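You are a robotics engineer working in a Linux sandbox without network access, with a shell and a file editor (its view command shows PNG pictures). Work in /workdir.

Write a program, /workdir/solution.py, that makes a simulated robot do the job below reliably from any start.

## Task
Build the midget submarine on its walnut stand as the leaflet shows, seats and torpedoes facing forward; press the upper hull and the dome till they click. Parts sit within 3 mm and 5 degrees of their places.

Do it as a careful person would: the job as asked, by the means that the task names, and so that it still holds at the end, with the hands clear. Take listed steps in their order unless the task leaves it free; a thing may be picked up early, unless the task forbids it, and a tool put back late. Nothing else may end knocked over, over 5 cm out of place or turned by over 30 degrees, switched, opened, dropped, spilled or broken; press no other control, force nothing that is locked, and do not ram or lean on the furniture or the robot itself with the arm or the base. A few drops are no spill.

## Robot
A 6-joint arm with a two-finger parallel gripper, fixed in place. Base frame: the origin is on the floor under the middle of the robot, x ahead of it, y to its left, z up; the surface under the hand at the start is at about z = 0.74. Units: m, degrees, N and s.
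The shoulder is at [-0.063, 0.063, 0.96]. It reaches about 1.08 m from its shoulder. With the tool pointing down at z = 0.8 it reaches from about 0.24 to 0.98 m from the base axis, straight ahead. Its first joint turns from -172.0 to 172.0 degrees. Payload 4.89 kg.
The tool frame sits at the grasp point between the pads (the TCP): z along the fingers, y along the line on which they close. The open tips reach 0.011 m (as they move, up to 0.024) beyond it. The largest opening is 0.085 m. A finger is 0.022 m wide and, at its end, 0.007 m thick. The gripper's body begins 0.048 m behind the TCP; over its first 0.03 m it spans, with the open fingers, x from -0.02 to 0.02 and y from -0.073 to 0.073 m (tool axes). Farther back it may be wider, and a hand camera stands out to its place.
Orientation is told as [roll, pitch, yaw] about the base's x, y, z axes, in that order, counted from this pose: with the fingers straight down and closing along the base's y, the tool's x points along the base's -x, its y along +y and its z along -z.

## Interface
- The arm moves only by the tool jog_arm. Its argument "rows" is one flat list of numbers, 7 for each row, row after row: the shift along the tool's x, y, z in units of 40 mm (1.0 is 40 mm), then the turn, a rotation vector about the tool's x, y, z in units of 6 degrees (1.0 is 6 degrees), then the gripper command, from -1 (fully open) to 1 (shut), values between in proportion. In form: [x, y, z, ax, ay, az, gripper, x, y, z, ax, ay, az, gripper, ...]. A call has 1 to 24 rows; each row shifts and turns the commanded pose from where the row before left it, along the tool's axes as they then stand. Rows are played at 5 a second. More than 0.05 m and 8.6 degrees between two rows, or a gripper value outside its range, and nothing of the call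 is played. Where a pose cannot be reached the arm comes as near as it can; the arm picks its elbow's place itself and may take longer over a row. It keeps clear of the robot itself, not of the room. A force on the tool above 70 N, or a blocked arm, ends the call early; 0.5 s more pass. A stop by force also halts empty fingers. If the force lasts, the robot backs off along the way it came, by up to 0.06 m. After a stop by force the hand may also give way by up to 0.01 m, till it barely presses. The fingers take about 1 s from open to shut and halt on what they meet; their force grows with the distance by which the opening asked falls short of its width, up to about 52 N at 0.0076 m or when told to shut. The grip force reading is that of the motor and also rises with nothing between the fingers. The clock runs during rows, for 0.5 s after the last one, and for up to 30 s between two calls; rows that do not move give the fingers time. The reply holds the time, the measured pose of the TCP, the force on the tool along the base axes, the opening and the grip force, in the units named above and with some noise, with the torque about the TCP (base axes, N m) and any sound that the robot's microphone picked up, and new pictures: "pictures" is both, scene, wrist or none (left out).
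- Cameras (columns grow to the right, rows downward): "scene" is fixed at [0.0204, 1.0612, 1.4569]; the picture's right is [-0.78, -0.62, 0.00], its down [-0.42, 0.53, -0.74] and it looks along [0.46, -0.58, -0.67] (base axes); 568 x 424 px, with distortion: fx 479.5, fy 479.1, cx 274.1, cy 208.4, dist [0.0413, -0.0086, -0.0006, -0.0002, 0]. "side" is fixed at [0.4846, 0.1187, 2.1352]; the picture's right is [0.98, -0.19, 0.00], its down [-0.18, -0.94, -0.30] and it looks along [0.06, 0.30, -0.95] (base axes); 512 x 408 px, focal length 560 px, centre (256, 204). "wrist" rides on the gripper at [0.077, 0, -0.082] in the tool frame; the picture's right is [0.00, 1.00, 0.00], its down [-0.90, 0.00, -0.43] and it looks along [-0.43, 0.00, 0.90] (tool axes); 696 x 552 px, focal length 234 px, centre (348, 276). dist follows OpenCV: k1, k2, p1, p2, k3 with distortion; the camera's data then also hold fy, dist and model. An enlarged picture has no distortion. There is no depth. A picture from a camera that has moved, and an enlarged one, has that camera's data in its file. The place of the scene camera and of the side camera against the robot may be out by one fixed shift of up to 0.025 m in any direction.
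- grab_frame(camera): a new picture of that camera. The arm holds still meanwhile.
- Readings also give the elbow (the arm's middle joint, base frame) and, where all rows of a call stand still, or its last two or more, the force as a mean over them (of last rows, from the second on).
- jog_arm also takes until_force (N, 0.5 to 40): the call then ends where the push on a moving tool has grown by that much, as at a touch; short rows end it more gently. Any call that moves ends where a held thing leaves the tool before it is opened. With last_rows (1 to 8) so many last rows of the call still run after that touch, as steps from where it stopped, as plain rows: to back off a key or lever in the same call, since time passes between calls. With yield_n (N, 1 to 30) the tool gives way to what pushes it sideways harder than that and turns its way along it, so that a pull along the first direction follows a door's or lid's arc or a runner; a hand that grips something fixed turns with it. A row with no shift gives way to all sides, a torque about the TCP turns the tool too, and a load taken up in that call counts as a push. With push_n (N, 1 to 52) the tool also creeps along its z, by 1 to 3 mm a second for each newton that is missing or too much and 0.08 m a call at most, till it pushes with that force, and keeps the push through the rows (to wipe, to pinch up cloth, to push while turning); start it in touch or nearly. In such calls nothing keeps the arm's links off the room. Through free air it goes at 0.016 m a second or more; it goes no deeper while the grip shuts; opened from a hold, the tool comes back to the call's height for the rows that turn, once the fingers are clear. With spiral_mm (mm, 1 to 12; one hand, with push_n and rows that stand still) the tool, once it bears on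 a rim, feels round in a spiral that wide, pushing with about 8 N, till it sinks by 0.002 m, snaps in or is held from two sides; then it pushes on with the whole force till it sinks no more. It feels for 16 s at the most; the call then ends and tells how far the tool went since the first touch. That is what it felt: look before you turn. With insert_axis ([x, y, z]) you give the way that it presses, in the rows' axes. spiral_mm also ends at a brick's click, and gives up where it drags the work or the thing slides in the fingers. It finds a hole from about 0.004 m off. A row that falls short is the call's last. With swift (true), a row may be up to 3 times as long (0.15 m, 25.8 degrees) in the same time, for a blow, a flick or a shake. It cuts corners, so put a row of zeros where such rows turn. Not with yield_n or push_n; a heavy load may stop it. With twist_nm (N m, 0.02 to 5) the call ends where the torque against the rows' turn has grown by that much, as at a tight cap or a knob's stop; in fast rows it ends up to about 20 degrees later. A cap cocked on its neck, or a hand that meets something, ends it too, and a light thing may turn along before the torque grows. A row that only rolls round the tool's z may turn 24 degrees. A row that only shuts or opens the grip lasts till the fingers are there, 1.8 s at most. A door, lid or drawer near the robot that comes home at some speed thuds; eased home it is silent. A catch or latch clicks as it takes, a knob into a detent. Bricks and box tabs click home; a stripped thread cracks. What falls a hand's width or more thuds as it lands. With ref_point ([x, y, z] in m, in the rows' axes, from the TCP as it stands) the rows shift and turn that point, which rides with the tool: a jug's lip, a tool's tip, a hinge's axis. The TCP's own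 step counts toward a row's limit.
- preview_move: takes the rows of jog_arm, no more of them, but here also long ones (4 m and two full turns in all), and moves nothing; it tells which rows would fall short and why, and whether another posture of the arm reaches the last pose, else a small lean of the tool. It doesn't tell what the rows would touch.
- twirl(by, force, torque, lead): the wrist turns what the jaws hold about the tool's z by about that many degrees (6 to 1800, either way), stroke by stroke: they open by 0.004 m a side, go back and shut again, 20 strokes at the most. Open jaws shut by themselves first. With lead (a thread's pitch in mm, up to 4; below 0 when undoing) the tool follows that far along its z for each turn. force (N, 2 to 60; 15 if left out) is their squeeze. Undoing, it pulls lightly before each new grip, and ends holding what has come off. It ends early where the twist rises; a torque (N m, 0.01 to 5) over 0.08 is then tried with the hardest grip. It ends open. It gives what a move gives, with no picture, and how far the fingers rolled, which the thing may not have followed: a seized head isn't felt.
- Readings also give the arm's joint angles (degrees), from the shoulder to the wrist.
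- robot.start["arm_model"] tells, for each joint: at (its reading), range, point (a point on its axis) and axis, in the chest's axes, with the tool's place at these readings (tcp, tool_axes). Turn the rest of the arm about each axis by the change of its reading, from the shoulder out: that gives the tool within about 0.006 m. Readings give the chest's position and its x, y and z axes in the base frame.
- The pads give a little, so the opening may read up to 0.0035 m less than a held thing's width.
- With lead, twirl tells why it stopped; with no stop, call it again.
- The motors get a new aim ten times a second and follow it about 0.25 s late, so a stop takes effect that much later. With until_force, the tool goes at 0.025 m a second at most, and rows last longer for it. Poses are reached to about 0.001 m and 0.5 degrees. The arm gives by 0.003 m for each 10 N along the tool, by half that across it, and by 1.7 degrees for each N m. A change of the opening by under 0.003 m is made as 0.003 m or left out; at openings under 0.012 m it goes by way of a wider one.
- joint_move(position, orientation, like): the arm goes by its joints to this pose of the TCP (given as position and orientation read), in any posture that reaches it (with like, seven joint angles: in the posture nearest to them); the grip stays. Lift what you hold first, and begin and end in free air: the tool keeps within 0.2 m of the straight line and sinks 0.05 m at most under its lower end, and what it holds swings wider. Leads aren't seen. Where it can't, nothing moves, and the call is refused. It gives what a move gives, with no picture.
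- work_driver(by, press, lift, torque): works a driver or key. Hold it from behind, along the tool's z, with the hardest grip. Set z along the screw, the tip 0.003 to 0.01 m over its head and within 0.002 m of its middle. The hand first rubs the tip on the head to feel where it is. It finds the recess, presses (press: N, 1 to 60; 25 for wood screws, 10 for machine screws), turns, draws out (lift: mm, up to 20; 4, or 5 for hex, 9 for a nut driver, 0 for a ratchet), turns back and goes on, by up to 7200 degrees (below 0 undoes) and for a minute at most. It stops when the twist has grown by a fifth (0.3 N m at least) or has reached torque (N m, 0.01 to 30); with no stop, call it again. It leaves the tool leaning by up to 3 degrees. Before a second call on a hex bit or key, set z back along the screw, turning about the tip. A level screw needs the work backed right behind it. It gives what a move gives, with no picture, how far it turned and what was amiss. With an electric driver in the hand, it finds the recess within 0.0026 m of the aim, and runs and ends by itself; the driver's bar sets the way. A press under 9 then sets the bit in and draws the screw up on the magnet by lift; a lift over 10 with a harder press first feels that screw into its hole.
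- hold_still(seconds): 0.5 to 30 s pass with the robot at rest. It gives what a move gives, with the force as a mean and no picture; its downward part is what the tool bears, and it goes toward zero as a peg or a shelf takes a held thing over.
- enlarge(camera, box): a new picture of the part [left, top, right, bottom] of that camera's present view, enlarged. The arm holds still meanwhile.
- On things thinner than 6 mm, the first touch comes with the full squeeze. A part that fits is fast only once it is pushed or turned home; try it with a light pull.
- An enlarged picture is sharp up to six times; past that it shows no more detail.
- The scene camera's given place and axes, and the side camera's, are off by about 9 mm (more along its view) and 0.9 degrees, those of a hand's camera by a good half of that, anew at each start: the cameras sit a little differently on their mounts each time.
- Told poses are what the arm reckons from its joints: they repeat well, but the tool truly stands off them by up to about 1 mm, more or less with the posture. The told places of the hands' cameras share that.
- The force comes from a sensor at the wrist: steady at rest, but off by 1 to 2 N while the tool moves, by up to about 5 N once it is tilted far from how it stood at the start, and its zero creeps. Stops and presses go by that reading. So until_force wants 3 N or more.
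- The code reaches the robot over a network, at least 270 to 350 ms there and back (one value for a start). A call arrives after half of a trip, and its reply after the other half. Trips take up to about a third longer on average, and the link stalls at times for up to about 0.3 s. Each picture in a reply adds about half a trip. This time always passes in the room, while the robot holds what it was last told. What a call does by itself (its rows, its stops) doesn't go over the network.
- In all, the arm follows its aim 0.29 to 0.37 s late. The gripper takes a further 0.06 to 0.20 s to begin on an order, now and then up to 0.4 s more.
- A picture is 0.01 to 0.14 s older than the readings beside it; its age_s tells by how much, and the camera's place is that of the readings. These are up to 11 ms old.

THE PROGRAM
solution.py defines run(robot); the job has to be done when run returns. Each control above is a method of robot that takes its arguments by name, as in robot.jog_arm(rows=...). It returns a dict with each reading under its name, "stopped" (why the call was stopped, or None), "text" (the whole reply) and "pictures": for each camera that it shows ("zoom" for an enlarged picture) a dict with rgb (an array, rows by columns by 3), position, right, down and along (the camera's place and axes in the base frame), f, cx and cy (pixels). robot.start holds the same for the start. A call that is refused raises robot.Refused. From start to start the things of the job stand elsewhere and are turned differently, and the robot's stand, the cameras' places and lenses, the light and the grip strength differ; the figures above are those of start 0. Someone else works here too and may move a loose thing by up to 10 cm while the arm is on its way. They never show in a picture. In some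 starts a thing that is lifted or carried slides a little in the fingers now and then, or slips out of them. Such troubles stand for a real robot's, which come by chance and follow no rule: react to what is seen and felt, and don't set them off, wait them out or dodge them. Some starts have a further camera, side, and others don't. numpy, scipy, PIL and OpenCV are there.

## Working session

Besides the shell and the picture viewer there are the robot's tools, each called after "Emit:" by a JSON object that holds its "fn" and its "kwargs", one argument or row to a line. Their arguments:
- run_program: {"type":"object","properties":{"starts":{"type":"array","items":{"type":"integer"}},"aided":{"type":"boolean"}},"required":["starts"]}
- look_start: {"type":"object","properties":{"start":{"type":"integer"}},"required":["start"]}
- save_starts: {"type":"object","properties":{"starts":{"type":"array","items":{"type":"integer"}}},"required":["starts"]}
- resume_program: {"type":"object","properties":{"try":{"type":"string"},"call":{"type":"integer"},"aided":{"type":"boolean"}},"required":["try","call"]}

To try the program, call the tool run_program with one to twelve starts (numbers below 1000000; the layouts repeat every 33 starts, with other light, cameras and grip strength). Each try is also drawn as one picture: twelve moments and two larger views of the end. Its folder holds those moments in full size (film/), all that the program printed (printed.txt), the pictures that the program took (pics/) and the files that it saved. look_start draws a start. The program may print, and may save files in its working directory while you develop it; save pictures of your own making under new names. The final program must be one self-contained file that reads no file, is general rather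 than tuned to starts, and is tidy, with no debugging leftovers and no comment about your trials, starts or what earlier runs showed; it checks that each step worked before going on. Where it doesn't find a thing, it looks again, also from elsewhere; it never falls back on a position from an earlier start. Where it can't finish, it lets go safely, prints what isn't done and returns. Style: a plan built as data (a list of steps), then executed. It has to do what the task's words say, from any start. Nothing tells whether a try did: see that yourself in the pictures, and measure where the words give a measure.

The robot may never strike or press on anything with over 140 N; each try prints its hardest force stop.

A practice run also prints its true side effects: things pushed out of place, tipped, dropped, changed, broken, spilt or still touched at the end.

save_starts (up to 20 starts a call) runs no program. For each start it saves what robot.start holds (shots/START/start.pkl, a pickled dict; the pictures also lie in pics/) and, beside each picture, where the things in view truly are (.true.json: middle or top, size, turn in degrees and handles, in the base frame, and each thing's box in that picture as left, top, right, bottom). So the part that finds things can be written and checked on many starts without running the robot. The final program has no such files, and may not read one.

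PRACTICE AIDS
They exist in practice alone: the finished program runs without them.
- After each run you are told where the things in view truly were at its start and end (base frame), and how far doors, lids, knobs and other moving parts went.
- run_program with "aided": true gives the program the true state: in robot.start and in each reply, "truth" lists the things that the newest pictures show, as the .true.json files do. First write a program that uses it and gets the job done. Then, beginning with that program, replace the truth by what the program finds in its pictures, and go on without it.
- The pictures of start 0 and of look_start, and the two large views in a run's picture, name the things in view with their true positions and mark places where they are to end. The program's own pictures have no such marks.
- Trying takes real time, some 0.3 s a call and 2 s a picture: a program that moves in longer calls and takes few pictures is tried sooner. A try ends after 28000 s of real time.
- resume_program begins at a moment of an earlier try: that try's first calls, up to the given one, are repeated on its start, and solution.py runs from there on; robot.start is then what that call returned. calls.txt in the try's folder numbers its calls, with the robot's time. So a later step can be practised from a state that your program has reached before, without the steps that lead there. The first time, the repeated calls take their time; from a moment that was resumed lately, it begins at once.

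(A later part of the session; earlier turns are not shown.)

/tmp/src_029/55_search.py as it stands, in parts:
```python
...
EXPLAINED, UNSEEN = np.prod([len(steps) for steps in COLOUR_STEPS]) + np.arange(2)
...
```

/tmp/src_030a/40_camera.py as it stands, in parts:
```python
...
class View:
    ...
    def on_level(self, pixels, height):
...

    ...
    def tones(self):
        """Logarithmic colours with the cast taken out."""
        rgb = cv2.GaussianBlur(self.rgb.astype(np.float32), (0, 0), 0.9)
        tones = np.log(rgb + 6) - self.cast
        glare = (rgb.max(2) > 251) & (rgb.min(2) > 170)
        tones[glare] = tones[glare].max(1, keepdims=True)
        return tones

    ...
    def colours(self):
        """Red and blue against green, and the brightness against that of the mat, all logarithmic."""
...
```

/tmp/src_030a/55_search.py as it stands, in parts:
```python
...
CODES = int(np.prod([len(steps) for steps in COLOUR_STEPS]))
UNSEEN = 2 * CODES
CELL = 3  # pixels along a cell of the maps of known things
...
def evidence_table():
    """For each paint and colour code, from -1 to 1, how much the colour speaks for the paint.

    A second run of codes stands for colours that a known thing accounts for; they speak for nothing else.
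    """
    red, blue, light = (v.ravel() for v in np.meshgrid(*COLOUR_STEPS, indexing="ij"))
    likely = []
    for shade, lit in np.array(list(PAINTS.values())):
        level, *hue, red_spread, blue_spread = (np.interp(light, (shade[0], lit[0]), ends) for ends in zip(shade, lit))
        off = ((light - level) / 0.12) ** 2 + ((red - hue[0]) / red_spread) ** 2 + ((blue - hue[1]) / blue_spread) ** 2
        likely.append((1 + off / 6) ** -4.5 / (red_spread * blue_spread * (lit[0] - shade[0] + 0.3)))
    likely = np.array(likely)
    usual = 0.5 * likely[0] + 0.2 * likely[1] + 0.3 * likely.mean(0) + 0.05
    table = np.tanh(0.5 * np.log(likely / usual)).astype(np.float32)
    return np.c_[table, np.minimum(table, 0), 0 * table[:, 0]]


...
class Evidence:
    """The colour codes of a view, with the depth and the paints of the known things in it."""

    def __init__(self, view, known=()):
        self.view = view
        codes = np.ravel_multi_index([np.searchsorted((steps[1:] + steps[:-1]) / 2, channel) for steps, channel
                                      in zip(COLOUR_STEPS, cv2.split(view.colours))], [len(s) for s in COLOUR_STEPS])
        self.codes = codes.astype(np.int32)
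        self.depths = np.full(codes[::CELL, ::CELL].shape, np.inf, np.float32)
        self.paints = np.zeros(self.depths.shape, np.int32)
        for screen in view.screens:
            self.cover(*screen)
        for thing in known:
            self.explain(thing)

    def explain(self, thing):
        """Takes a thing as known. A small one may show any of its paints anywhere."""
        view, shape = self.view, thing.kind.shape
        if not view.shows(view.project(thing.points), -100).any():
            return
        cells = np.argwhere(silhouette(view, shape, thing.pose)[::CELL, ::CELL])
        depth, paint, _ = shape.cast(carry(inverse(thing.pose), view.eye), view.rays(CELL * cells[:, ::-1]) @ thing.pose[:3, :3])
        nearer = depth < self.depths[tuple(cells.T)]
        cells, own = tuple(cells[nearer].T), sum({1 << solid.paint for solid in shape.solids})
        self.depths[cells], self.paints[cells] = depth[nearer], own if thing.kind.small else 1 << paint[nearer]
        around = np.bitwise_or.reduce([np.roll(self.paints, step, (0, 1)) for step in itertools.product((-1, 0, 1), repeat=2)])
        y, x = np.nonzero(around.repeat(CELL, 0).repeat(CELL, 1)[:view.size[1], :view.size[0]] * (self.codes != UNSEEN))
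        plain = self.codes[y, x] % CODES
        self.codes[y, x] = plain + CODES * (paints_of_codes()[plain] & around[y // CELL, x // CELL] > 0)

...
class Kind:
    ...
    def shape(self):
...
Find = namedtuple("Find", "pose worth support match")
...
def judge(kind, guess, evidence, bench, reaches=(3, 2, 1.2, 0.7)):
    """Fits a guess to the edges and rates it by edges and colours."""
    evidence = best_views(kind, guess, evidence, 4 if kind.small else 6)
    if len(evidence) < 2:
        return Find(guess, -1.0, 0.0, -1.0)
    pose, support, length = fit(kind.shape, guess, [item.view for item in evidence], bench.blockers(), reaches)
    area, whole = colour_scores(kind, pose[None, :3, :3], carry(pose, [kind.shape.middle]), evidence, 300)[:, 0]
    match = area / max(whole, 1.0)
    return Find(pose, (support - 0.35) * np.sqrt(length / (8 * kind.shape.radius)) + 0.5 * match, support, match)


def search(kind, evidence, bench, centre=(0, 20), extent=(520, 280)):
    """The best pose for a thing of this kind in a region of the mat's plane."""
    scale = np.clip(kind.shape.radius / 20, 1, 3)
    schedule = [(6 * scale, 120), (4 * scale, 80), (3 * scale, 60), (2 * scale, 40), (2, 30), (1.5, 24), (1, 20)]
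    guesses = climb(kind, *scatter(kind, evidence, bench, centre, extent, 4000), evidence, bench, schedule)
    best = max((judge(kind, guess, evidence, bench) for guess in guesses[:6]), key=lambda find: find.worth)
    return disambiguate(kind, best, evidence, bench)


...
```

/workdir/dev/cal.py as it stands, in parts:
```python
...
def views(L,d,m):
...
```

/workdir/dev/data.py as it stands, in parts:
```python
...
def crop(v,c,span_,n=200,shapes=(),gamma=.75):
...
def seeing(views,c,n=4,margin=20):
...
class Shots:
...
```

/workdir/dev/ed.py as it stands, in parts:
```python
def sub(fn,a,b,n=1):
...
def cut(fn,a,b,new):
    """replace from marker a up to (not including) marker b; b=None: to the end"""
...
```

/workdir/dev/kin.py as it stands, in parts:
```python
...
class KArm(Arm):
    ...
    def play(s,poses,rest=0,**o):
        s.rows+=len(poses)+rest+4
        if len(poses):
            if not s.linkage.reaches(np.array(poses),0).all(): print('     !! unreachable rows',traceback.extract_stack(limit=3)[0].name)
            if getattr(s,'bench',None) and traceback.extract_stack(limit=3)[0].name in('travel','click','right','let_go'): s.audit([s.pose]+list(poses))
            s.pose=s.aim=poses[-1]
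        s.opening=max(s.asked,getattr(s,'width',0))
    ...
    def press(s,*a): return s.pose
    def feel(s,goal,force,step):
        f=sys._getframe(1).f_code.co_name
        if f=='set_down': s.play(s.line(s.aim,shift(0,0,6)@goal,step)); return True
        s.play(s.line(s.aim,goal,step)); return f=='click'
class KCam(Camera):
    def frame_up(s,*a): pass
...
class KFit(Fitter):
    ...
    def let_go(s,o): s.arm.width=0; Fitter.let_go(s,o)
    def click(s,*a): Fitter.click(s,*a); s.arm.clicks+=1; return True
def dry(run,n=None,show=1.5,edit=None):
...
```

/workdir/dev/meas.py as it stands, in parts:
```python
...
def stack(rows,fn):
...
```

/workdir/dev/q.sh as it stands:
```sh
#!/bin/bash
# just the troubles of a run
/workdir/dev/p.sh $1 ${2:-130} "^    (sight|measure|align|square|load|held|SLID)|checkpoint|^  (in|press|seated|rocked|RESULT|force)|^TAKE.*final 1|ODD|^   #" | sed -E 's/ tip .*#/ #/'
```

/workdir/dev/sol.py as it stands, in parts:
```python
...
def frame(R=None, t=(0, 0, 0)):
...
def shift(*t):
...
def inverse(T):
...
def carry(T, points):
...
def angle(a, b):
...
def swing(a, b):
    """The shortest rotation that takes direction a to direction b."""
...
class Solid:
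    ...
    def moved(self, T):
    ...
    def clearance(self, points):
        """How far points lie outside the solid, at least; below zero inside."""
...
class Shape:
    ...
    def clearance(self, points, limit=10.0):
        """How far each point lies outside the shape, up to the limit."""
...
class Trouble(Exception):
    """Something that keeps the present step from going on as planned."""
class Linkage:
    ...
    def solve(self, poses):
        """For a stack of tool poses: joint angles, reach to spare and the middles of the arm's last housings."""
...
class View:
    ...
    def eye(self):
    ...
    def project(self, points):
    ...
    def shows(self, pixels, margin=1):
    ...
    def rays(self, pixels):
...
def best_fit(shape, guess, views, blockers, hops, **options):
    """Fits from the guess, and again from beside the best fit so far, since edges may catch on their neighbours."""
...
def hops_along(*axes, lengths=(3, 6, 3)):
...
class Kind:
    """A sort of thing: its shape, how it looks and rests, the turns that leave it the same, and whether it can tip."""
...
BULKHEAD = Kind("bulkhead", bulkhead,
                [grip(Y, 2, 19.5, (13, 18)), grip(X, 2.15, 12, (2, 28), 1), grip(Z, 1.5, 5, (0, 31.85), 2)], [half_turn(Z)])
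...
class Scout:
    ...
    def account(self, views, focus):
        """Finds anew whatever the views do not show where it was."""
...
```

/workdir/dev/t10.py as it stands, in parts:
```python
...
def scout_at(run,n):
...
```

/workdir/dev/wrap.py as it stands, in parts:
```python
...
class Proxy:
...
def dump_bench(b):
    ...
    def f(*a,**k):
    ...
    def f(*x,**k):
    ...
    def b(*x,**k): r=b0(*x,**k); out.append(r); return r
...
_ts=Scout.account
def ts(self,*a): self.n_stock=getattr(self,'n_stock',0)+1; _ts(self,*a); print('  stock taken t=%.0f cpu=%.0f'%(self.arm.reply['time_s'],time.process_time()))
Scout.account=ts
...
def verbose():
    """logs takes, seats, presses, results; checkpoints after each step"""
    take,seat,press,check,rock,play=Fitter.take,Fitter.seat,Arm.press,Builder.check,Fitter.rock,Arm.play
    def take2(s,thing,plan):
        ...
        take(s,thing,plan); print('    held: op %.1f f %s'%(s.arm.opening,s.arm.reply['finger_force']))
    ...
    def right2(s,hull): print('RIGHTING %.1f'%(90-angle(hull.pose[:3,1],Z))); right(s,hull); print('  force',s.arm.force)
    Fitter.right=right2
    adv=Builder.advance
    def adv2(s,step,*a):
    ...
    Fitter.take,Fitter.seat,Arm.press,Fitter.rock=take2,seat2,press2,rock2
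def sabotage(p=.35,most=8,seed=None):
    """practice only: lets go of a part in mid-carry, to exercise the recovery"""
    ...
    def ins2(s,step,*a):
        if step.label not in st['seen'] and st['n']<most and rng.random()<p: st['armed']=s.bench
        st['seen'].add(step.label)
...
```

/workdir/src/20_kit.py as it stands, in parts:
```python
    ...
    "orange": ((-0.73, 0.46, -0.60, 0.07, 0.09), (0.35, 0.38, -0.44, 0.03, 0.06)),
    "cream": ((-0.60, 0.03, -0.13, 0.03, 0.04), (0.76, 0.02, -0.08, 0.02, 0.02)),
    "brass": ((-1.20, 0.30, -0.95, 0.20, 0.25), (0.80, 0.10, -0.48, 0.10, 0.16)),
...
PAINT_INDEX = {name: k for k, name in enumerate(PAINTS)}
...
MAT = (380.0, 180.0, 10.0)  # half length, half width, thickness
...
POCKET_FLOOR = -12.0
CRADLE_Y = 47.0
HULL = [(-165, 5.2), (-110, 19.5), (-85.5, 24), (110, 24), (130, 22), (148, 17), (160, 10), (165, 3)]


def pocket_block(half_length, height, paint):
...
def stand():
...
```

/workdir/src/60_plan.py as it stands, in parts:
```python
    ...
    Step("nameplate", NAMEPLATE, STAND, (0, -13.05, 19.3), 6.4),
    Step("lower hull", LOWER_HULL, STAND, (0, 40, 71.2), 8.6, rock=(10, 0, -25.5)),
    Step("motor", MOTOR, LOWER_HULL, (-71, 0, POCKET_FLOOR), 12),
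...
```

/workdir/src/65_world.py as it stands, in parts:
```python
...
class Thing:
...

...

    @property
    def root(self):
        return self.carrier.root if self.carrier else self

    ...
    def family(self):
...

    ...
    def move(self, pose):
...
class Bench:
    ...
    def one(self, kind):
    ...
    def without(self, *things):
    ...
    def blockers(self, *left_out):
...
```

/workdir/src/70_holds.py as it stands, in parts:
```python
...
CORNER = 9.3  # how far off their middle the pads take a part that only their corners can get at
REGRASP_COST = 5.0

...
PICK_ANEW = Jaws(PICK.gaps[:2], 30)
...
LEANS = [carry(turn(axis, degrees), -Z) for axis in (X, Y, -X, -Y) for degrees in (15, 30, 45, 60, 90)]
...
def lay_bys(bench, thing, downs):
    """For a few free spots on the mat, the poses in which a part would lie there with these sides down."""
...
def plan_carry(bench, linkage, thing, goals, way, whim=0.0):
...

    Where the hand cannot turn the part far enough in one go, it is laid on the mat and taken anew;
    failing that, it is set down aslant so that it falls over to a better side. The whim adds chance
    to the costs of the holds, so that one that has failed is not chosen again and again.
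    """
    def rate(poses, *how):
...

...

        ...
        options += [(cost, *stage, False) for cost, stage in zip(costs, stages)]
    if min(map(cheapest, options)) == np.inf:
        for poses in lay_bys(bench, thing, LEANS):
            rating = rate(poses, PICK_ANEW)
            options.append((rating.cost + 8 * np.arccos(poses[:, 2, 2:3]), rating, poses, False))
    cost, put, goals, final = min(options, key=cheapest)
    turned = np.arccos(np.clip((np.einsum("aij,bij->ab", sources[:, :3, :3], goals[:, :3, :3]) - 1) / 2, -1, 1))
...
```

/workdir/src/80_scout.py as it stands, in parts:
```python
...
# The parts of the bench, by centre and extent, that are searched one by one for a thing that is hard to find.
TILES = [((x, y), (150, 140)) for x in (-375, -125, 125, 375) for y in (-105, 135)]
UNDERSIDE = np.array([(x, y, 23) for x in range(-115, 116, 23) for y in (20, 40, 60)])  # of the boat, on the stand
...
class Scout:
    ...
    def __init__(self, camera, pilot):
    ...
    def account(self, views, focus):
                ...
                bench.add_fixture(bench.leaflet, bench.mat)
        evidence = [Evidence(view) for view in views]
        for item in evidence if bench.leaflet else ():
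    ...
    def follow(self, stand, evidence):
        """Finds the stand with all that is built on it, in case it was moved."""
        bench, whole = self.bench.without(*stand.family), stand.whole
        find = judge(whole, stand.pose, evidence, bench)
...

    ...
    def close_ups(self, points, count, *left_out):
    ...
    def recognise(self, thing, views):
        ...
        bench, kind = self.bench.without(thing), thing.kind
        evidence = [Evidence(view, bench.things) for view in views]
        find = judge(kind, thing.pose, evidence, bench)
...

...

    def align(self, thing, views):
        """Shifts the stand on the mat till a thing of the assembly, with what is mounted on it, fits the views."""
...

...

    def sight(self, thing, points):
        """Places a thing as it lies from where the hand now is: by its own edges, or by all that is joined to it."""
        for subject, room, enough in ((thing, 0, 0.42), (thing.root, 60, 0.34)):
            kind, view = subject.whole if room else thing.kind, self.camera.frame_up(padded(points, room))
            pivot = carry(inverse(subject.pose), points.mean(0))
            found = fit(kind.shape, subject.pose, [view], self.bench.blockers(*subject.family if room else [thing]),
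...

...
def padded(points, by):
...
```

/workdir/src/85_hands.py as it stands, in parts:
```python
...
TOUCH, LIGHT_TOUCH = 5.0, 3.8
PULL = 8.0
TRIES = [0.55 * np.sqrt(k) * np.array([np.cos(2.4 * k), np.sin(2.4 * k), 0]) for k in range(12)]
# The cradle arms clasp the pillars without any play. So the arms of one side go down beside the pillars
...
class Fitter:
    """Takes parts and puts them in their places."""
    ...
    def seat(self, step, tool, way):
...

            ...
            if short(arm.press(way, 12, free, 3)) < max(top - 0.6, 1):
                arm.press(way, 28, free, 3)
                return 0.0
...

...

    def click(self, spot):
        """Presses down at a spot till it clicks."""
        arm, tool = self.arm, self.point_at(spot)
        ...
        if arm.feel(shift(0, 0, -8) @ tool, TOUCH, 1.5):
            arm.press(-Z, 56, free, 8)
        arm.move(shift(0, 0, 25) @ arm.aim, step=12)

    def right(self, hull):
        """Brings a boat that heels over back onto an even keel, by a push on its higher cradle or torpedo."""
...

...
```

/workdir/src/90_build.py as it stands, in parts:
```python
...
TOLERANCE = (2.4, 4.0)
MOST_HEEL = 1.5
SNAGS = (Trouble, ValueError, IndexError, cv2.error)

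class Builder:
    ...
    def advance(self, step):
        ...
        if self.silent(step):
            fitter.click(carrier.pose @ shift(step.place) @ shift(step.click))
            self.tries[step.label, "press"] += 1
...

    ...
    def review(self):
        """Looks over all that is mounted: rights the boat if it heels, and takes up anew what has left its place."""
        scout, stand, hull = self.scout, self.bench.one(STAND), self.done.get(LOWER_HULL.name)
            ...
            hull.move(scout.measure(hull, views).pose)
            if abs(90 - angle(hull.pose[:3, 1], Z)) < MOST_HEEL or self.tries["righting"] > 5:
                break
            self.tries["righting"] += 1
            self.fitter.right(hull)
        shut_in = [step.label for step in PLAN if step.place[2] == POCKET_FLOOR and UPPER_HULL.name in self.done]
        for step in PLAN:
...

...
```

```bash
cd /workdir/dev; cat > e.py <<'EOF'
from ed import *
sub('src/70_holds.py','''    if min(map(cheapest, options)) == np.inf:
        for poses in lay_bys(bench, thing, LEANS):
            rating = rate(poses, PICK_ANEW)
            options.append((rating.cost + 8 * np.arccos(poses[:, 2, 2:3]), rating, poses, False))
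''','''    if min(map(cheapest, options)) > HARD:
        margin = max([0] + [margin for down, margin in kind.footings if down[2] < -0.99])
        for poses in lay_bys(bench, thing, LEANS):
            rating, lean = rate(poses, PICK_ANEW), np.degrees(np.arccos(poses[:, 2, 2:3]))
            options.append((rating.cost + REGRASP_COST + lean / 7 + 30 * (lean > margin - 8), rating, poses, False))
''')
sub('src/70_holds.py','REGRASP_COST = 5.0','REGRASP_COST, HARD = 5.0, 18.0')
sub('src/70_holds.py','''    Where the hand cannot turn the part far enough in one go, it is laid on the mat and taken anew;
    failing that, it is set down aslant so that it falls over to a better side. The whim adds chance
    to the costs of the holds, so that one that has failed is not chosen again and again.''','''    Where the hand cannot turn the part far enough in one go, it is laid down and taken anew; where
    that is hard too, it is set down aslant so that it rights itself. The whim adds chance to the
    costs of the holds, so that one that has failed is not chosen again and again.''')
EOF
python e.py; ../build.sh
export OMP_NUM_THREADS=1; (nohup sh -c 'for s in 200 300 400; do python t22.py $s fin casing tower mast peri dome prop torp nameplate motor engine batt seat bulk; done; python t22.py 500 lower upper lower upper lower upper' > /tmp/o3 2>&1 &) ; python - <<'EOF'
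from t10 import *
S=Shots('030_start3319'); ns=[n for n in sorted(S.meta) if 411<=n<=520]; sc=scout_at('030_start3319',sorted(int(f.split('ck')[-1][:-4]) for f in __import__('glob').glob('/workdir/runs/030_start3319/ck*.pkl'))[-1])
p=carry(sc.bench.mat,(-139,15,10)); vs=[S[n] for n in ns]; vs=[v for v in vs if v.shows(v.project(p),20)]; print([v.n for v in vs])
im=[crop(v,p,70,260,[]) for v in vs[:12]]; im+=[im[0]*0]*(12-len(im))
cv2.imwrite('/tmp/a.png',np.vstack([np.hstack(im[k:k+4]) for k in (0,4,8)])[...,::-1])
EOF
cat t10.py data.py | head -70; ./q.sh 030_start3319 | tail -32
```

```text
[411, 413, 415, 423, 433, 436, 447, 449, 451, 453, 455, 457, 466, 478, 486, 489, 495, 497, 499, 501, 503, 506, 508]
from data import *
import wrap
from kin import state
def scout_at(run,n):
    import os
    cks=sorted(int(f.split('ck')[-1][:-4]) for f in glob.glob(f'/workdir/runs/{run}/ck*.pkl')); arm,bench,d=state(run,max(c for c in cks if c<=n))
    cam=Camera(arm); cam.mount=d['mount']; return Scout(cam,Pilot(arm,bench))
if __name__=='__main__':
  for run,ns in (('027_start13',(615,617)),('027_start27',(87,89)),('027_start1',(942,944)),('027_start4',(717,719))):
    S=Shots(run); sc=scout_at(run,ns[0]+50); views=[S[n] for n in ns]; st=sc.bench.one(STAND); t=time.time()
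    sc.align(st,views); p=sc.bench.one(NAMEPLATE); p.pose=st.pose@shift(PLAN[0].place); sc.confirm(p,p.pose,views); print(time.time()-t)
  for run,n,car in (('027_start1',673,LOWER_HULL),('027_start5',623,UPPER_HULL),('027_start23',506,UPPER_HULL),('027_start27',653,UPPER_HULL)):
    S=Shots(run); sc=scout_at(run,n); v=S[n]; sc.camera.frame_up=lambda *a:v; c=sc.bench.one(car)
    try: sc.sight(c,c.points)
    except Trouble as e: print(e)
import sys,pickle,time,glob; sys.path.insert(0,'/workdir/dev')
from sol import *
from tools import sheet
np.set_printoptions(suppress=True,precision=2,linewidth=170)
def unpack(d,mount=CAMERA_MOUNT,cast=None):
    p=dict(rgb=cv2.imdecode(d['png'],1),f=d['f'],cx=d['centre'][0]+.5,cy=d['centre'][1]+.5,right=X,down=Y,along=Z,position=X)
    v=View(p,d.get('cast',cast)); v.pose,v.tool,v.opening=d['tool']@mount,d['tool'],d['opening']; v.screens=[(gripper(round(v.opening)),v.tool)]; return v
def load(run):
    L=pickle.load(open(f'/workdir/runs/{run}/log.pkl','rb'))
    cast=unpack(L['wide'][2]).cast
    for k in ('wide','close','views'):
        if k in L: L[k]=[unpack(d,L.get('mount',CAMERA_MOUNT),cast) for d in L[k]]
    return L
def dots(im,q,c=(255,0,255)):
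    q=np.round(q).astype(int); ok=(q[:,0]>=0)&(q[:,1]>=0)&(q[:,0]<im.shape[1])&(q[:,1]<im.shape[0]); im[q[ok,1],q[ok,0]]=c; return im
def loadcal(run):
    import os
    L=load(run); fn=f'/workdir/runs/{run}/cal.pkl'
    if not os.path.exists(fn): pickle.dump(calibrate(L['wide'],L['close'],L['rough']),open(fn,'wb'))
    L['mount'],L['mat']=pickle.load(open(fn,'rb'))
    for v in L['wide']+L['close']+L['views']: v.pose=v.tool@L['mount']
    return L
def crop(v,c,span_,n=200,shapes=(),gamma=.75):
    z=unit(c-v.eye); x=unit(np.cross(z,Z if abs(z[2])<.97 else Y)); R=np.array([x,np.cross(z,x),z]).T; f=n*np.linalg.norm(c-v.eye)/span_
    K=lambda f,c:np.array([[f,0,c[0]],[0,f,c[1]],[0,0,1]]); cc=np.array([n/2-.5]*2)
    im=cv2.warpPerspective(v.rgb,K(v.f,v.centre)@v.pose[:3,:3].T@R@np.linalg.inv(K(f,cc)),(n,n),flags=cv2.INTER_CUBIC|cv2.WARP_INVERSE_MAP)
    im=(255*(im/255.)**gamma).astype('u1')
    for (sh,T),col in zip(shapes,[(255,0,255),(255,255,0),(0,255,255)]*9):
        P=(carry(T,sh.outline(carry(inverse(T),v.eye),span_/n*3).points)-v.eye)@R; dots(im,P[:,:2]/P[:,2:]*f+cc,col)
    return im
def seeing(views,c,n=4,margin=20):
    vs=[v for v in views if v.shows(v.project(c),margin)]
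    return sorted(vs,key=lambda v:np.linalg.norm(v.eye-c)/v.f)[:n]
import json
NAMES={'lower hull':lower_hull,'blue electric motor':motor,'green diesel engine':engine,'cream bulkhead':bulkhead,'crew seat':seat,'red battery bank':battery,'conning tower':tower,'silver periscope':periscope,'black air mast':mast,'bow casing':casing,'tail fin':fin,'ring propeller':propeller,'red-nosed torpedo':torpedo}
def truth(k):
    T={}
    for fn in glob.glob(f'/workdir/shots/{k%33}/pics/*.true.json'):
        for t in json.load(open(fn))['things']: T[(t['name'],tuple(t['centre']))]=t
    return list(T.values())
def plot(x,y,n=300,equal=False):
    x,y=np.asarray(x,float),np.asarray(y,float)
    im=np.full((n,n,3),255,'u1'); fx=lambda a:int(10+(a-x.min())/(np.ptp(x)+1e-9)*(n-20)); fy=lambda b:int(n-20-(b-y.min())/(np.ptp(y)+1e-9)*(n-40))
    cv2.line(im,(fx(0),0),(fx(0),n),(200,200,200)); cv2.line(im,(0,fy(0)),(n,fy(0)),(200,200,200))
    for a,b in zip(x,y): cv2.circle(im,(fx(a),fy(b)),2,(0,0,200),-1)
    cv2.putText(im,'x %.2f..%.2f y %.2f..%.2f'%(x.min(),x.max(),y.min(),y.max()),(5,n-4),0,.4,(200,0,0)); cv2.rectangle(im,(0,0),(n-1,n-1),(0,0,0)); return im
KINDS={k.name:k for k in INVENTORY}
def unpickle_all(fn):
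    out=[]
    with open(fn,'rb') as f:
        while True:
            try: out.append(pickle.load(f))
            except EOFError: return out
class Shots:
    def __init__(s,run):
TAKE battery final 0 cost 14.9 w 27.2 open 37/37 tilt 0>0 #263 t=573
TAKE battery final 0 cost 9.5 w 27.2 open 37/37 tilt 44>44 #283 t=630
DROP bulkhead at [-120. 89. 141.] #408
fore bulkhead: it slipped out of the fingers
    seek bulkhead None
  stock taken t=1035 cpu=190
    seek bulkhead 0.48 [390. -107. 22.] tilt 18
    seek tail fin 0.59 [398. 145. 9.] tilt 20
    seek air mast 0.48 [245. 159. 22.] tilt 0
  stock taken t=1146 cpu=246
fore bulkhead: the bulkhead is not where it was
    seek bulkhead 0.38 [-385. -140. 13.] tilt 17
    seek bulkhead None
  stock taken t=1320 cpu=313
    seek bulkhead 0.26 [64. 37. 48.] tilt 84
    seek bulkhead 0.30 [-139. 26. 50.] tilt 55
    seek bulkhead 0.24 [80. 46. 54.] tilt 123
    seek bulkhead 0.17 [-67. 34. 51.] tilt 35
  stock taken t=1560 cpu=408
TAKE bulkhead final 0 cost 6.0 w 32.8 open 43/-1 tilt 53>-1 #679 t=1679
fore bulkhead: the fingers met something on their way
fore bulkhead: the stand is not where it should be
    seek bulkhead 0.22 [-103. 19. 3.] tilt 91
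fore bulkhead: the stand is not where it should be
    seek torpedo 0.57 [112. 151. 15.] tilt 0
    seek bulkhead 0.41 [389. -159. 21.] tilt 97
fore bulkhead: the stand is not where it should be
    seek bulkhead 0.13 [-385. -128. 14.] tilt 16
fore bulkhead: the stand is not where it should be
    seek bulkhead None
fore bulkhead: the stand is not where it should be
Not done: fore bulkhead, upper hull, tail fin, bow casing, conning tower, air mast, periscope, dome, propeller, port torpedo, star
```

View /tmp/a.png

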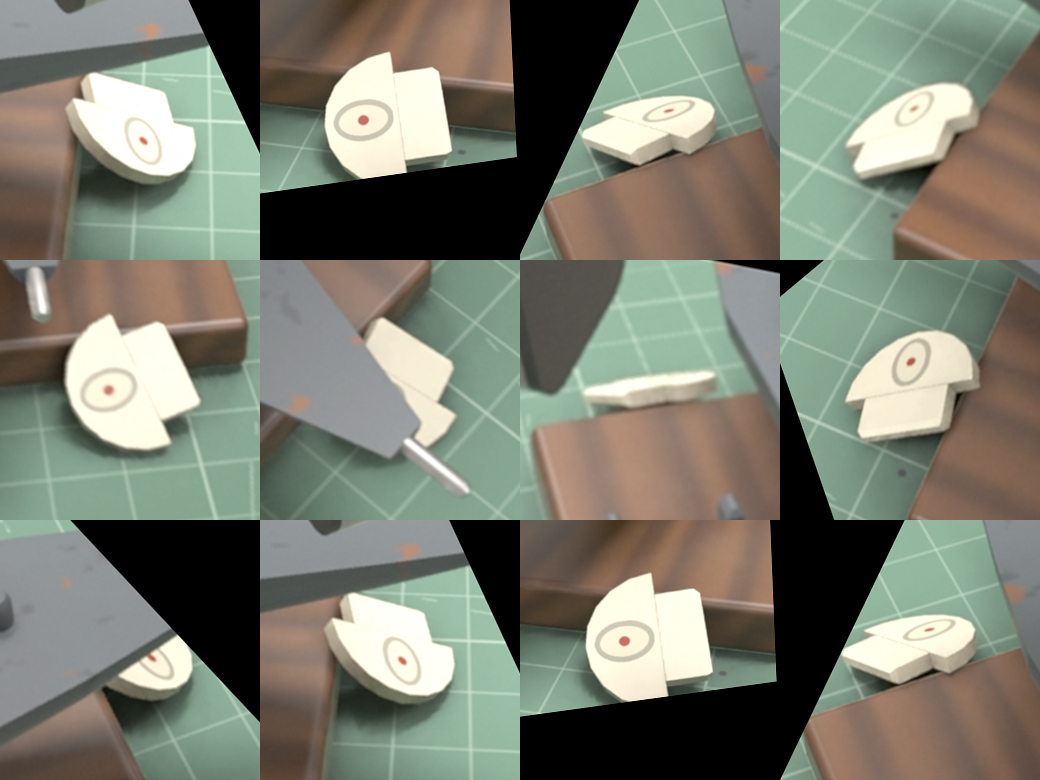

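```bash
cd /workdir/dev; cat > e.py <<'EOF'
from ed import *
sub('src/40_camera.py','''        """Logarithmic colours with the cast taken out."""''','''        """Logarithmic colours with the cast taken out. In glare, a full channel is as strong as any other."""''')
sub('src/40_camera.py','''        glare = (rgb.max(2) > 251) & (rgb.min(2) > 170)
        tones[glare] = tones[glare].max(1, keepdims=True)
''','''        glare = (rgb.max(2) > 249) & (rgb.min(2) > 170)
        tones[glare] = np.where(rgb[glare] > 246, tones[glare].max(1, keepdims=True), tones[glare])
''')
sub('src/55_search.py','UNSEEN = 2 * CODES','ON_MAT, EXPLAINED, UNSEEN = CODES, 2 * CODES, 4 * CODES')
sub('src/55_search.py','''    A second run of codes stands for colours that a known thing accounts for; they speak for nothing else.
''','''    The codes run once for colours before the table and once for those before the mat; then both again
    for colours that a known thing accounts for, and which therefore speak for nothing else.
''')
sub('src/55_search.py','''    usual = 0.5 * likely[0] + 0.2 * likely[1] + 0.3 * likely.mean(0) + 0.05
    table = np.tanh(0.5 * np.log(likely / usual)).astype(np.float32)
''','''    usual = [0.5 * likely[0] + share * likely[1] + 0.3 * likely[2:].mean(0) + 0.05 for share in (0.22, 0.01)]
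    table = np.tanh(0.5 * np.log(np.hstack([likely / some for some in usual]))).astype(np.float32)
''')
sub('src/55_search.py','''    def __init__(self, view, known=()):
        self.view = view
''','''    def __init__(self, view, mat, known=()):
        self.view = view
        ground = view.on_level(np.stack(np.meshgrid(*map(np.arange, view.size)), -1), mat[2, 3])
        on_mat = (np.abs(carry(inverse(mat), ground)[..., :2]) + 3 < MAT[:2]).all(-1)
''')
sub('src/55_search.py','self.codes = codes.astype(np.int32)','self.codes = (codes + ON_MAT * on_mat).astype(np.int32)')
sub('src/55_search.py','''        plain = self.codes[y, x] % CODES
        self.codes[y, x] = plain + CODES * (''','''        plain = self.codes[y, x] % EXPLAINED
        self.codes[y, x] = plain + EXPLAINED * (''')
sub('src/55_search.py','''    """Fits a guess to the edges and rates it by edges and colours."""''','''    """Fits a guess to the edges and rates it by edges and colours; a small thing must neither float nor cut into another."""''')
sub('src/55_search.py','''    return Find(pose, (support - 0.35) * np.sqrt(length / (8 * kind.shape.radius)) + 0.5 * match, support, match)''','''    gap = bench.clearance(carry(pose, kind.coarse_skin), 25).min() if kind.small else 0
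    worth = (support - 0.35) * np.sqrt(length / (8 * kind.shape.radius)) + 0.5 * match
    return Find(pose, worth - np.clip(max(0.03 * (gap - 8), 0.08 * (-3 - gap)), 0, 0.4), support, match)''')
sub('src/55_search.py','centre=(0, 20), extent=(520, 280)','centre=(0, 45), extent=(540, 255)')
sub('src/80_scout.py','TILES = [((x, y), (150, 140)) for x in (-375, -125, 125, 375) for y in (-105, 135)]','TILES = [((x, y), (150, 135)) for x in (-390, -130, 130, 390) for y in (-80, 160)]')
sub('src/80_scout.py','[Evidence(view) for view in views]','[Evidence(view, bench.mat) for view in views]')
sub('src/80_scout.py','[Evidence(view, bench.things) for view in views]','[Evidence(view, bench.mat, bench.things) for view in views]')
sub('src/20_kit.py','"cream": ((-0.60, 0.03, -0.13, 0.03, 0.04), (0.76, 0.02, -0.08, 0.02, 0.02))','"cream": ((-0.60, 0.03, -0.13, 0.03, 0.04), (0.76, 0.01, -0.07, 0.02, 0.028))')
EOF
python e.py; ../build.sh
cat > t24.py <<'EOF'
from t10 import *
import glob
S=Shots('030_start3319'); sc=scout_at('030_start3319',408); p=carry(sc.bench.mat,(-139,15,10)); rows=[]
def show(v,p,sc,paint='cream',span=160):
    e=Evidence(v,sc.bench.mat,[t for t in sc.bench.things if t.kind is not BULKHEAD]); w=copy.copy(v); t=evidence_table()[PAINT_INDEX[paint]][e.codes]
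    w.rgb=np.dstack([np.maximum(-t,0)*120,np.maximum(t,0)*255,(e.codes==UNSEEN)*100]).astype('u1'); return np.vstack([crop(v,p,span,200),crop(w,p,span,200,gamma=1)])
rows.append(np.hstack([show(S[n],p,sc) for n in (411,413,415,423,433,436)]))
ims=[]
for run in ('030_start3315','030_start3318','029_start3300','029_start3326','029_start3306','030_start3324'):
    S=Shots(run); sc=scout_at(run,130); b=min([t for t in sc.bench.things if t.kind is BULKHEAD],key=lambda t:MAT[0]-abs(carry(inverse(sc.bench.mat),t.middle)[0])); vs=[S[n] for n in sorted(S.meta) if 26<n<60]
    ims.append(show(seeing(vs,b.middle,1)[0],b.middle,sc,span=220))
rows.append(np.hstack(ims)); cv2.imwrite('/tmp/a.png',np.vstack(rows)[...,::-1])
EOF
OMP_NUM_THREADS=1 python t24.py; cat t16.py
```

```text
from t10 import *
import sol,io,contextlib
seed=int(sys.argv[1])
for run in sys.argv[2:]:
    S=Shots(run); sc=scout_at(run,61); ns=[n for n in sorted(S.meta) if 24<n<55]; ref=sc.bench.things
    sol.RANDOM=np.random.default_rng(seed)
    sc.bench.things=[]; sc.bench.fixtures=sc.bench.fixtures[:1]; sc.bench.leaflet=None
    sc.sweep=lambda:[S[n] for n in ns]; sc.survey=sc.examine=lambda s:None
    with contextlib.redirect_stdout(io.StringIO()): sc.take_stock()
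    out=[]
    for t in ref:
        c=[q for q in sc.bench.things if q.kind is t.kind]
        if not c: out.append(t.kind.name+' MISSING'); continue
        q=min(c,key=lambda q:np.linalg.norm(q.middle-t.middle))
        if not t.kind.same(q.pose,t.pose,3,12): out.append('%s(%.0fmm %.0fdeg w %.2f vs %.2f)'%(t.kind.name,np.linalg.norm(q.middle-t.middle),apart(t.kind.nearest_twin(q.pose,t.pose),t.pose)[1],q.worth,t.worth))
    print(run[4:],len(ref),"cpu %d"%time.process_time(),"low",[(t.kind.name,round(float(t.worth),2)) for t in sc.bench.things if t.worth<.55],' '.join(out),flush=True)
```

View /tmp/a.png

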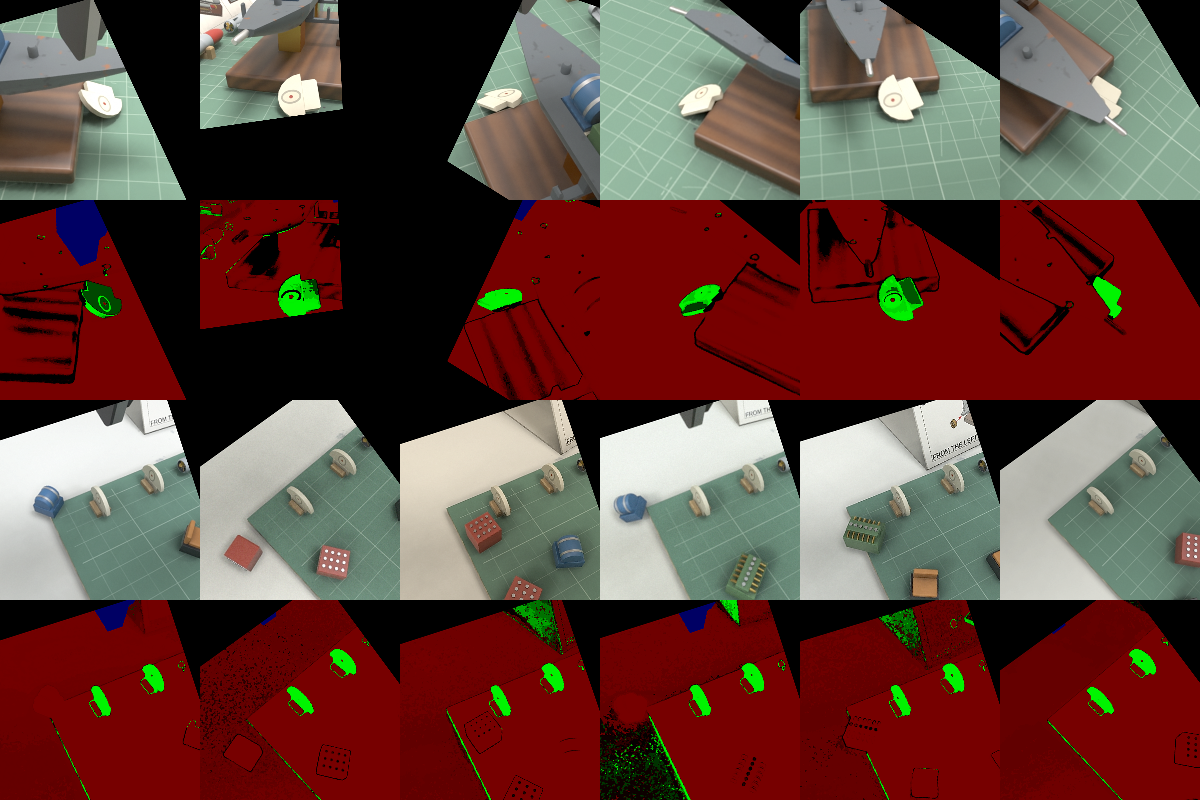

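```bash
cd /workdir/dev; cat > t18.py <<'EOF'
"""offline account: acc(run,ck,lo,hi,kind taken out)"""
from t10 import *
import sol
def acc(run,ck,lo,hi,out=None,seed=0,quiet=False):
    S=Shots(run); sc=scout_at(run,ck); vs=[S[n] for n in sorted(S.meta) if lo<=n<=hi]; sol.RANDOM=np.random.default_rng(seed); close=vs[:3]
    A=sum(np.eye(3)-np.outer(r,r) for r in [v.rays(v.size/2) for v in close]); b=sum((np.eye(3)-np.outer(r,r))@v.eye for v in close for r in [v.rays(v.size/2)])
    focus=np.linalg.solve(A,b); focus[2]=sc.bench.mat[2,3]+20
    print(run,len(vs),'focus',carry(inverse(sc.bench.mat),focus).round())
    sc.survey=lambda s:None; sc.examine=lambda t:print('  examine',t.kind.name); sc.n_stock=2
    f0=sc.finds
    def finds(kind,*a):
        for f in f0(kind,*a):
            if not quiet: print('      find %s w %.2f s %.2f m %.2f'%(kind.name,*f[1:]),carry(inverse(sc.bench.mat)@f.pose,kind.shape.middle).round(),int(angle(f.pose[:3,2],Z)))
            yield f
    sc.finds=finds; t=time.process_time(); sc.account(vs,focus); print('cpu',time.process_time()-t); return sc,vs
if __name__=='__main__':
    acc(sys.argv[1],*map(int,sys.argv[2:5]),seed=int(sys.argv[5]) if len(sys.argv)>5 else 0)
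EOF
export OMP_NUM_THREADS=1; python t18.py 030_start3319 408 409 445; timeout 480 python t16.py 1 030_start3315 030_start3318 029_start3326 030_start3320 029_start3302 030_start3321 030_start3316; cat /tmp/o3 | sed -E 's/0[0-9]+_start//; s/rows [0-9]+s cpu [0-9]+s//; s/[a-z]+( [a-z]+)?(\*?\()/\2/g; s/ +/ /g' | cut -c1-170 | grep -E "left 1|way|\((1[89]|[2-9][0-9])\.|>-1|!!"; wc -l /tmp/o3
```

```text
030_start3319 23 focus [-80.  82.  20.]
      find bulkhead w 0.60 s 0.62 m 0.64 [-138.   16.   12.] 98
    seek bulkhead 0.60 [-138.   16.   12.] tilt 98
  stock taken t=0 cpu=12
cpu 10.927044347
start3315 21 cpu 44 low [('periscope', 0.53)] 
start3318 21 cpu 74 low [] 
start3326 21 cpu 127 low [('periscope', 0.52)] 
start3320 21 cpu 176 low [('periscope', 0.53)] 
start3302 21 cpu 229 low [('periscope', 0.49)] battery(1mm 180deg w 0.83 vs 1.02)
start3321 21 cpu 287 low [('upper hull', 0.51), ('periscope', 0.54)] 
start3316 21 cpu 338 low [('periscope', 0.55)] nameplate(2mm 179deg w 0.72 vs 0.70)
203 tail fin [0.81 0. 0.59] m22 [-103. -132.] 3306 left 0 *(19.0 6>6 w12/23) (14.1 66>60 w3/14)
210 bow casing [ 0.01 -0. 1. ] m3 [-320. 21.] 3302 left 0 *(28.0 30>60 w61/72) (8.9 59>30 w61/72)
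215 conning tower [-0. 0. 1.] m11 [ 16. -135.] 3324 left 0 *(21.9 45>45 w82/85) (8.8 45>45 w82/85)
216 conning tower [-0. -0.56 0.83] m11 [ -23. -150.] 3324 left 0 *(19.2 25>30 w82/85) (8.8 44>45 w82/85)
217 conning tower [-0. 0.56 0.83] m11 [ 163. -154.] 3311 left 0 *(19.2 25>30 w82/85) (8.8 45>44 w82/85)
220 air mast [-0. 0. 1.] m14 [-211. 127.] 3311 left 0 *(52.4 45>45 w9/20) (6.2 30>59 w16/26)
221 air mast [-0.38 -0.92 -0.14] m7 [-120. 121.] 3306 left 0 *(60.4 53>44 w9/12) (6.4 30>60 w16/26)
225 periscope [-0. 0. 1.] m3 [103. 130.] periscope: there is no clear way there
periscope: there is no clear way there
periscope: there is no clear way there
 !! unreachable rows withdraw
3324 left 0 *(52.3 59>60 w10/21) (2.0 29>30 w10/21)
227 dome [-0. 0. 1.] m9 [ -6. -105.] 3306 left 0 *(52.1 45>44 w21/32) (10.6 30>59 w21/32)
233 torpedo [-1. -0. 0.] m4 [ 52. -124.] port torpedo: there is no clear way there
port torpedo: there is no clear way there
port torpedo: there is no clear way there
port torpedo: there is no clear way there
234 nameplate [ 0. -1. 0.] m78 [-32. -70.] 3322 left 0 *(26.1 0>0 w23/33) (12.7 44>45 w70/80)
42 /tmp/o3
```

```bash
cd /workdir/dev; cat > e.py <<'EOF'
from ed import *
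cut('src/80_scout.py','    def align(self','    def sight(self','''    def align(self, thing, views, *left_out):
        """Shifts the stand on the mat till a thing of the assembly, with what is mounted on it, fits the views."""
        parts = [part for part in thing.family if part not in left_out]
        found = best_fit(thing.joined(parts).shape, thing.pose, views, self.bench.blockers(*parts),
                         hops_along(*thing.pose[:3, :2].T, lengths=(3,)), slack=(3, 3, 0.01, 0.001, 0.001, 1))
        if found.support < 0.4:
            raise Trouble(f"the {thing.kind.name} is not where it should be")
        thing.root.move(found.pose @ inverse(thing.pose) @ thing.root.pose)

    def survey(self, stand):
        """Measures the stand itself from all round; it is taken to lie flat on the mat."""
        flat = swing(stand.pose[:3, 2], Z) @ frame(stand.pose[:3, :3])
        stand.move(shift(*stand.pose[:2, 3], self.bench.mat[2, 3]) @ flat)
        self.align(stand, self.close_ups(stand.points, 3, *stand.family), *stand.family[1:])

''')
cut('src/65_world.py','''    @property
    def whole''','''    @property
    def points''','''    def joined(self, things):
        """Some things as one kind of thing, in the frame of this one."""
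        parts = [(thing.kind.shape, inverse(self.pose) @ thing.pose) for thing in things]
        return Kind(self.kind.name, lambda: [solid.moved(pose) for shape, pose in parts for solid in shape.solids],
                    tips=self.kind.tips)

''')
sub('src/80_scout.py','self.bench.without(*stand.family), stand.whole','self.bench.without(*stand.family), stand.joined(stand.family)')
sub('src/80_scout.py','''            kind, view = subject.whole if room else thing.kind, self.camera.frame_up(padded(points, room))
''','''            kind = subject.joined(subject.family) if room else thing.kind
            view = self.camera.frame_up(padded(points, room))
''')
sub('src/85_hands.py','''    def click(self, spot):
        """Presses down at a spot till it clicks."""''','''    def press_home(self, spot, force):
        """Presses down at a spot with up to a force, or till it clicks."""''')
sub('src/85_hands.py','arm.press(-Z, 56, free, 8)','arm.press(-Z, force, free, 8)')
sub('src/90_build.py','fitter.click(carrier.pose @ shift(step.place) @ shift(step.click))','fitter.press_home(carrier.pose @ shift(step.place) @ shift(step.click), CLICK_FORCE)')
sub('src/85_hands.py','PULL = 8.0\n','PULL, WEDGE_FORCE, CLICK_FORCE = 8.0, 28.0, 56.0\n')
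sub('src/85_hands.py','arm.press(way, 28, free, 3)','arm.press(way, WEDGE_FORCE, free, 3)')
sub('src/85_hands.py','''    def right(self, hull):''','''    def press_keel(self, hull, x):
        """Presses the keel back into a pillar, from the top of whatever stands at this station."""
        skin = carry(inverse(hull.pose), np.concatenate([carry(part.pose, part.kind.fine_skin) for part in hull.family]))
        top = skin[(np.abs(skin[:, :2] - (x, 0)) < 10).all(1), 2].max()
        self.press_home(hull.pose @ shift(x, 0, top), WEDGE_FORCE)

    def right(self, hull):''')
sub('src/90_build.py','''            if abs(90 - angle(hull.pose[:3, 1], Z)) < MOST_HEEL or self.tries["righting"] > 5:
                break
            self.tries["righting"] += 1
            self.fitter.right(hull)
''','''            rise, station = max(((hull.pose @ shift(x, 0, 0) - stand.pose @ shift(KEEL_PLACE))[2, 3], x) for x in PILLARS)
            heels = abs(90 - angle(hull.pose[:3, 1], Z)) > MOST_HEEL
            if not (heels or rise > MOST_RISE) or self.tries["righting"] > 5:
                break
            self.tries["righting"] += 1
            if heels:
                self.fitter.right(hull)
            else:
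                self.fitter.press_keel(hull, station)
''')
sub('src/90_build.py','MOST_HEEL = 1.5\n','MOST_HEEL, MOST_RISE = 1.5, 2.0\n')
sub('src/90_build.py','rights the boat if it heels, and takes up anew what has left its place','rights the boat, and takes up anew what has left its place')
sub('src/90_build.py','KEEL_PLACE','BOAT_PLACE')
sub('src/60_plan.py','(0, 40, 71.2)','BOAT_PLACE')
sub('src/20_kit.py','CRADLE_Y = 47.0\n','CRADLE_Y = 47.0\nBOAT_PLACE = (0, 40, 71.2)  # of the middle of the deck, on the stand\nPILLARS = (-45, 72)  # stations at which the pillars bear a push from above\n')
sub('dev/kin.py','def click(s,*a): Fitter.click(s,*a)','def press_home(s,*a): Fitter.press_home(s,*a)')
sub('dev/kin.py',"return f=='click'","return f=='press_home'")
sub('dev/kin.py',"'travel','click'","'travel','press_home'")
sub('dev/wrap.py','def sabotage(p=.35,most=8,seed=None):','def sabotage(p=.35,most=8,seed=None,always=()):')
sub('dev/wrap.py','rng.random()<p: st','rng.random()<(.85 if step.label in always else p): st')
sub('dev/wrap.py',"def ts(self,*a): self.n_stock=getattr(self,'n_stock',0)+1;","def ts(self,*a): pickle.dump(dict(bench=dump_bench(self.bench),views=[v.n for v in a[0]],focus=a[1],mount=self.camera.mount),open('acc%d.pkl'%self.arm.robot.n,'wb')); self.n_stock=getattr(self,'n_stock',0)+1;")
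sub('dev/wrap.py',"    Fitter.right=right2\n","    Fitter.right=right2; pk=Fitter.press_keel\n    def pk2(s,*a): print('PRESS KEEL',a[1]); pk(s,*a)\n    Fitter.press_keel=pk2\n")
EOF
python e.py; ../build.sh; grep -n "whole" ../src/*.py | grep -v '"""' | cut -c1-150; ls ../runs/030_start3319/ck*; grep -n "TAKE bulkhead final 0 cost 6.0" -A22 ../runs/030_start3319/log.txt | cut -c1-200; grep -h "measure lower hull" ../runs/030_start331[14]/log.txt ../runs/030_start3324/log.txt ../runs/029_start330[026]/log.txt | tail -20
```

```text
../src/55_search.py:212:        area, whole = colour_scores(kind, turns, middles, evidence, count)
../src/55_search.py:213:        return area - whole * np.maximum(0.02 * gaps, 0.05 * (-1.5 - gaps)).clip(0)
../src/55_search.py:288:    area, whole = colour_scores(kind, pose[None, :3, :3], carry(pose, [kind.shape.middle]), evidence, 300)[:, 0]
../src/55_search.py:289:    match = area / max(whole, 1.0)
../src/80_scout.py:113:        bench, whole = self.bench.without(*stand.family), stand.joined(stand.family)
../src/80_scout.py:114:        find = judge(whole, stand.pose, evidence, bench)
../src/80_scout.py:116:            find = search(whole, evidence, bench)
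../runs/030_start3319/ck112.pkl
../runs/030_start3319/ck141.pkl
../runs/030_start3319/ck179.pkl
../runs/030_start3319/ck205.pkl
../runs/030_start3319/ck230.pkl
../runs/030_start3319/ck254.pkl
../runs/030_start3319/ck274.pkl
../runs/030_start3319/ck295.pkl
../runs/030_start3319/ck321.pkl
../runs/030_start3319/ck347.pkl
../runs/030_start3319/ck372.pkl
../runs/030_start3319/ck398.pkl
../runs/030_start3319/ck508.pkl
../runs/030_start3319/ck60.pkl
../runs/030_start3319/ck654.pkl
227:TAKE bulkhead final 0 cost 6.0 w 32.8 open 43/-1 tilt 53>-1 tip [-0.8  7.2 15.1] axis [-0. -0. -1.] #679 t=1679
228-    sight bulkhead #682: t[ 0.46 -0.63  0.3 ] r[-0.1  -0.06  0.02] sup 0.82 len 199
229-   #683 jog_arm t=1708.1 {'until_force': 5.0} 8 [477.8 561.9 792.8] [0.3, 53.7, 150.4] F [-0.2, -1.9, -0.3] M [0.08, -0.14, 0.17] op 0.0429 0.1 | stopped in row 5: the force on the tool changed by
230-fore bulkhead: the fingers met something on their way
231-    align whole #728: t[-0.03 -1.14  0.  ] r[-0.   -0.    0.03] sup 0.27 len 3623
232-fore bulkhead: the stand is not where it should be
233-    seek bulkhead 0.22 [-103.   19.    3.] tilt 91
234-    align whole #770: t[-0.01 -1.18  0.  ] r[ 0.   -0.    0.24] sup 0.24 len 3705
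235-fore bulkhead: the stand is not where it should be
236-    seek torpedo 0.57 [112. 151.  15.] tilt 0
237-    seek bulkhead 0.41 [ 389. -159.   21.] tilt 97
238-    align whole #809: t[-0.22 -1.41  0.  ] r[-0.    0.    0.01] sup 0.26 len 3631
239-fore bulkhead: the stand is not where it should be
240-    seek bulkhead 0.13 [-385. -128.   14.] tilt 16
241-    align whole #852: t[-0.07 -1.14 -0.  ] r[0.   0.   0.02] sup 0.26 len 3712
242-fore bulkhead: the stand is not where it should be
243-    seek bulkhead None
244-    align whole #894: t[0.09 0.35 0.  ] r[ 0.   -0.    0.05] sup 0.29 len 3682
245-fore bulkhead: the stand is not where it should be
246-Not done: fore bulkhead, upper hull, tail fin, bow casing, conning tower, air mast, periscope, dome, propeller, port torpedo, starboard torpedo.
    measure lower hull #333: t[-0.    0.1   0.05] r[ 0.02 -0.01 -0.05] sup 0.69 len 2562
    measure lower hull #487: t[-0.34  0.17 -1.65] r[-0.05 -0.14 -0.03] sup 0.71 len 2240
    measure lower hull #573: t[ 0.13  0.16 -0.01] r[-0.03  0.04  0.02] sup 0.70 len 1941
    measure lower hull #707: t[ 0.3   0.22 -0.05] r[-0.18 -0.02  0.04] sup 0.70 len 1708
    measure lower hull #887: t[-0.27 -0.19 -0.02] r[-0.   -0.01  0.05] sup 0.69 len 1048
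    measure lower hull #1093: t[ 0.37  0.31 -0.25] r[ 0.64  0.11 -0.01] sup 0.62 len 764
    measure lower hull #86: t[-0. -0.  0.] r[-0.  0.  0.] sup 0.82 len 2589
    measure lower hull #118: t[-0.36  0.05 -0.13] r[-0.42  0.22 -0.08] sup 0.80 len 2566
    measure lower hull #322: t[-0.08 -0.11 -1.02] r[-0.15 -0.09  0.09] sup 0.76 len 1793
    measure lower hull #382: t[ 0.06 -0.1  -0.15] r[-0.05  0.03  0.08] sup 0.76 len 1787
    measure lower hull #442: t[-0.    0.04  0.01] r[0.07 0.   0.03] sup 0.78 len 1664
    measure lower hull #811: t[ 0.18  0.17 -0.27] r[ 0.07  0.08 -0.06] sup 0.68 len 789
    measure lower hull #89: t[ 0. -0. -0.] r[ 0. -0.  0.] sup 0.76 len 2720
    measure lower hull #122: t[-0.32  0.14  0.75] r[-0.14  0.17 -0.03] sup 0.71 len 2513
    measure lower hull #342: t[ 0.62 -0.02 -1.98] r[-0.23  0.1  -0.07] sup 0.73 len 1649
    measure lower hull #669: t[0.24 0.09 0.1 ] r[ 0.05  0.13 -0.03] sup 0.72 len 755
    measure lower hull #90: t[ 0. -0.  0.] r[ 0.  0. -0.] sup 0.80 len 2468
    measure lower hull #123: t[0.3  0.42 0.02] r[-0.09 -0.19  0.02] sup 0.76 len 2519
    measure lower hull #374: t[-0.13  0.49 -0.92] r[-0.08  0.01 -0.02] sup 0.78 len 1696
    measure lower hull #661: t[-0.03  0.34 -0.37] r[-0.29 -0.04 -0.04] sup 0.70 len 735
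```

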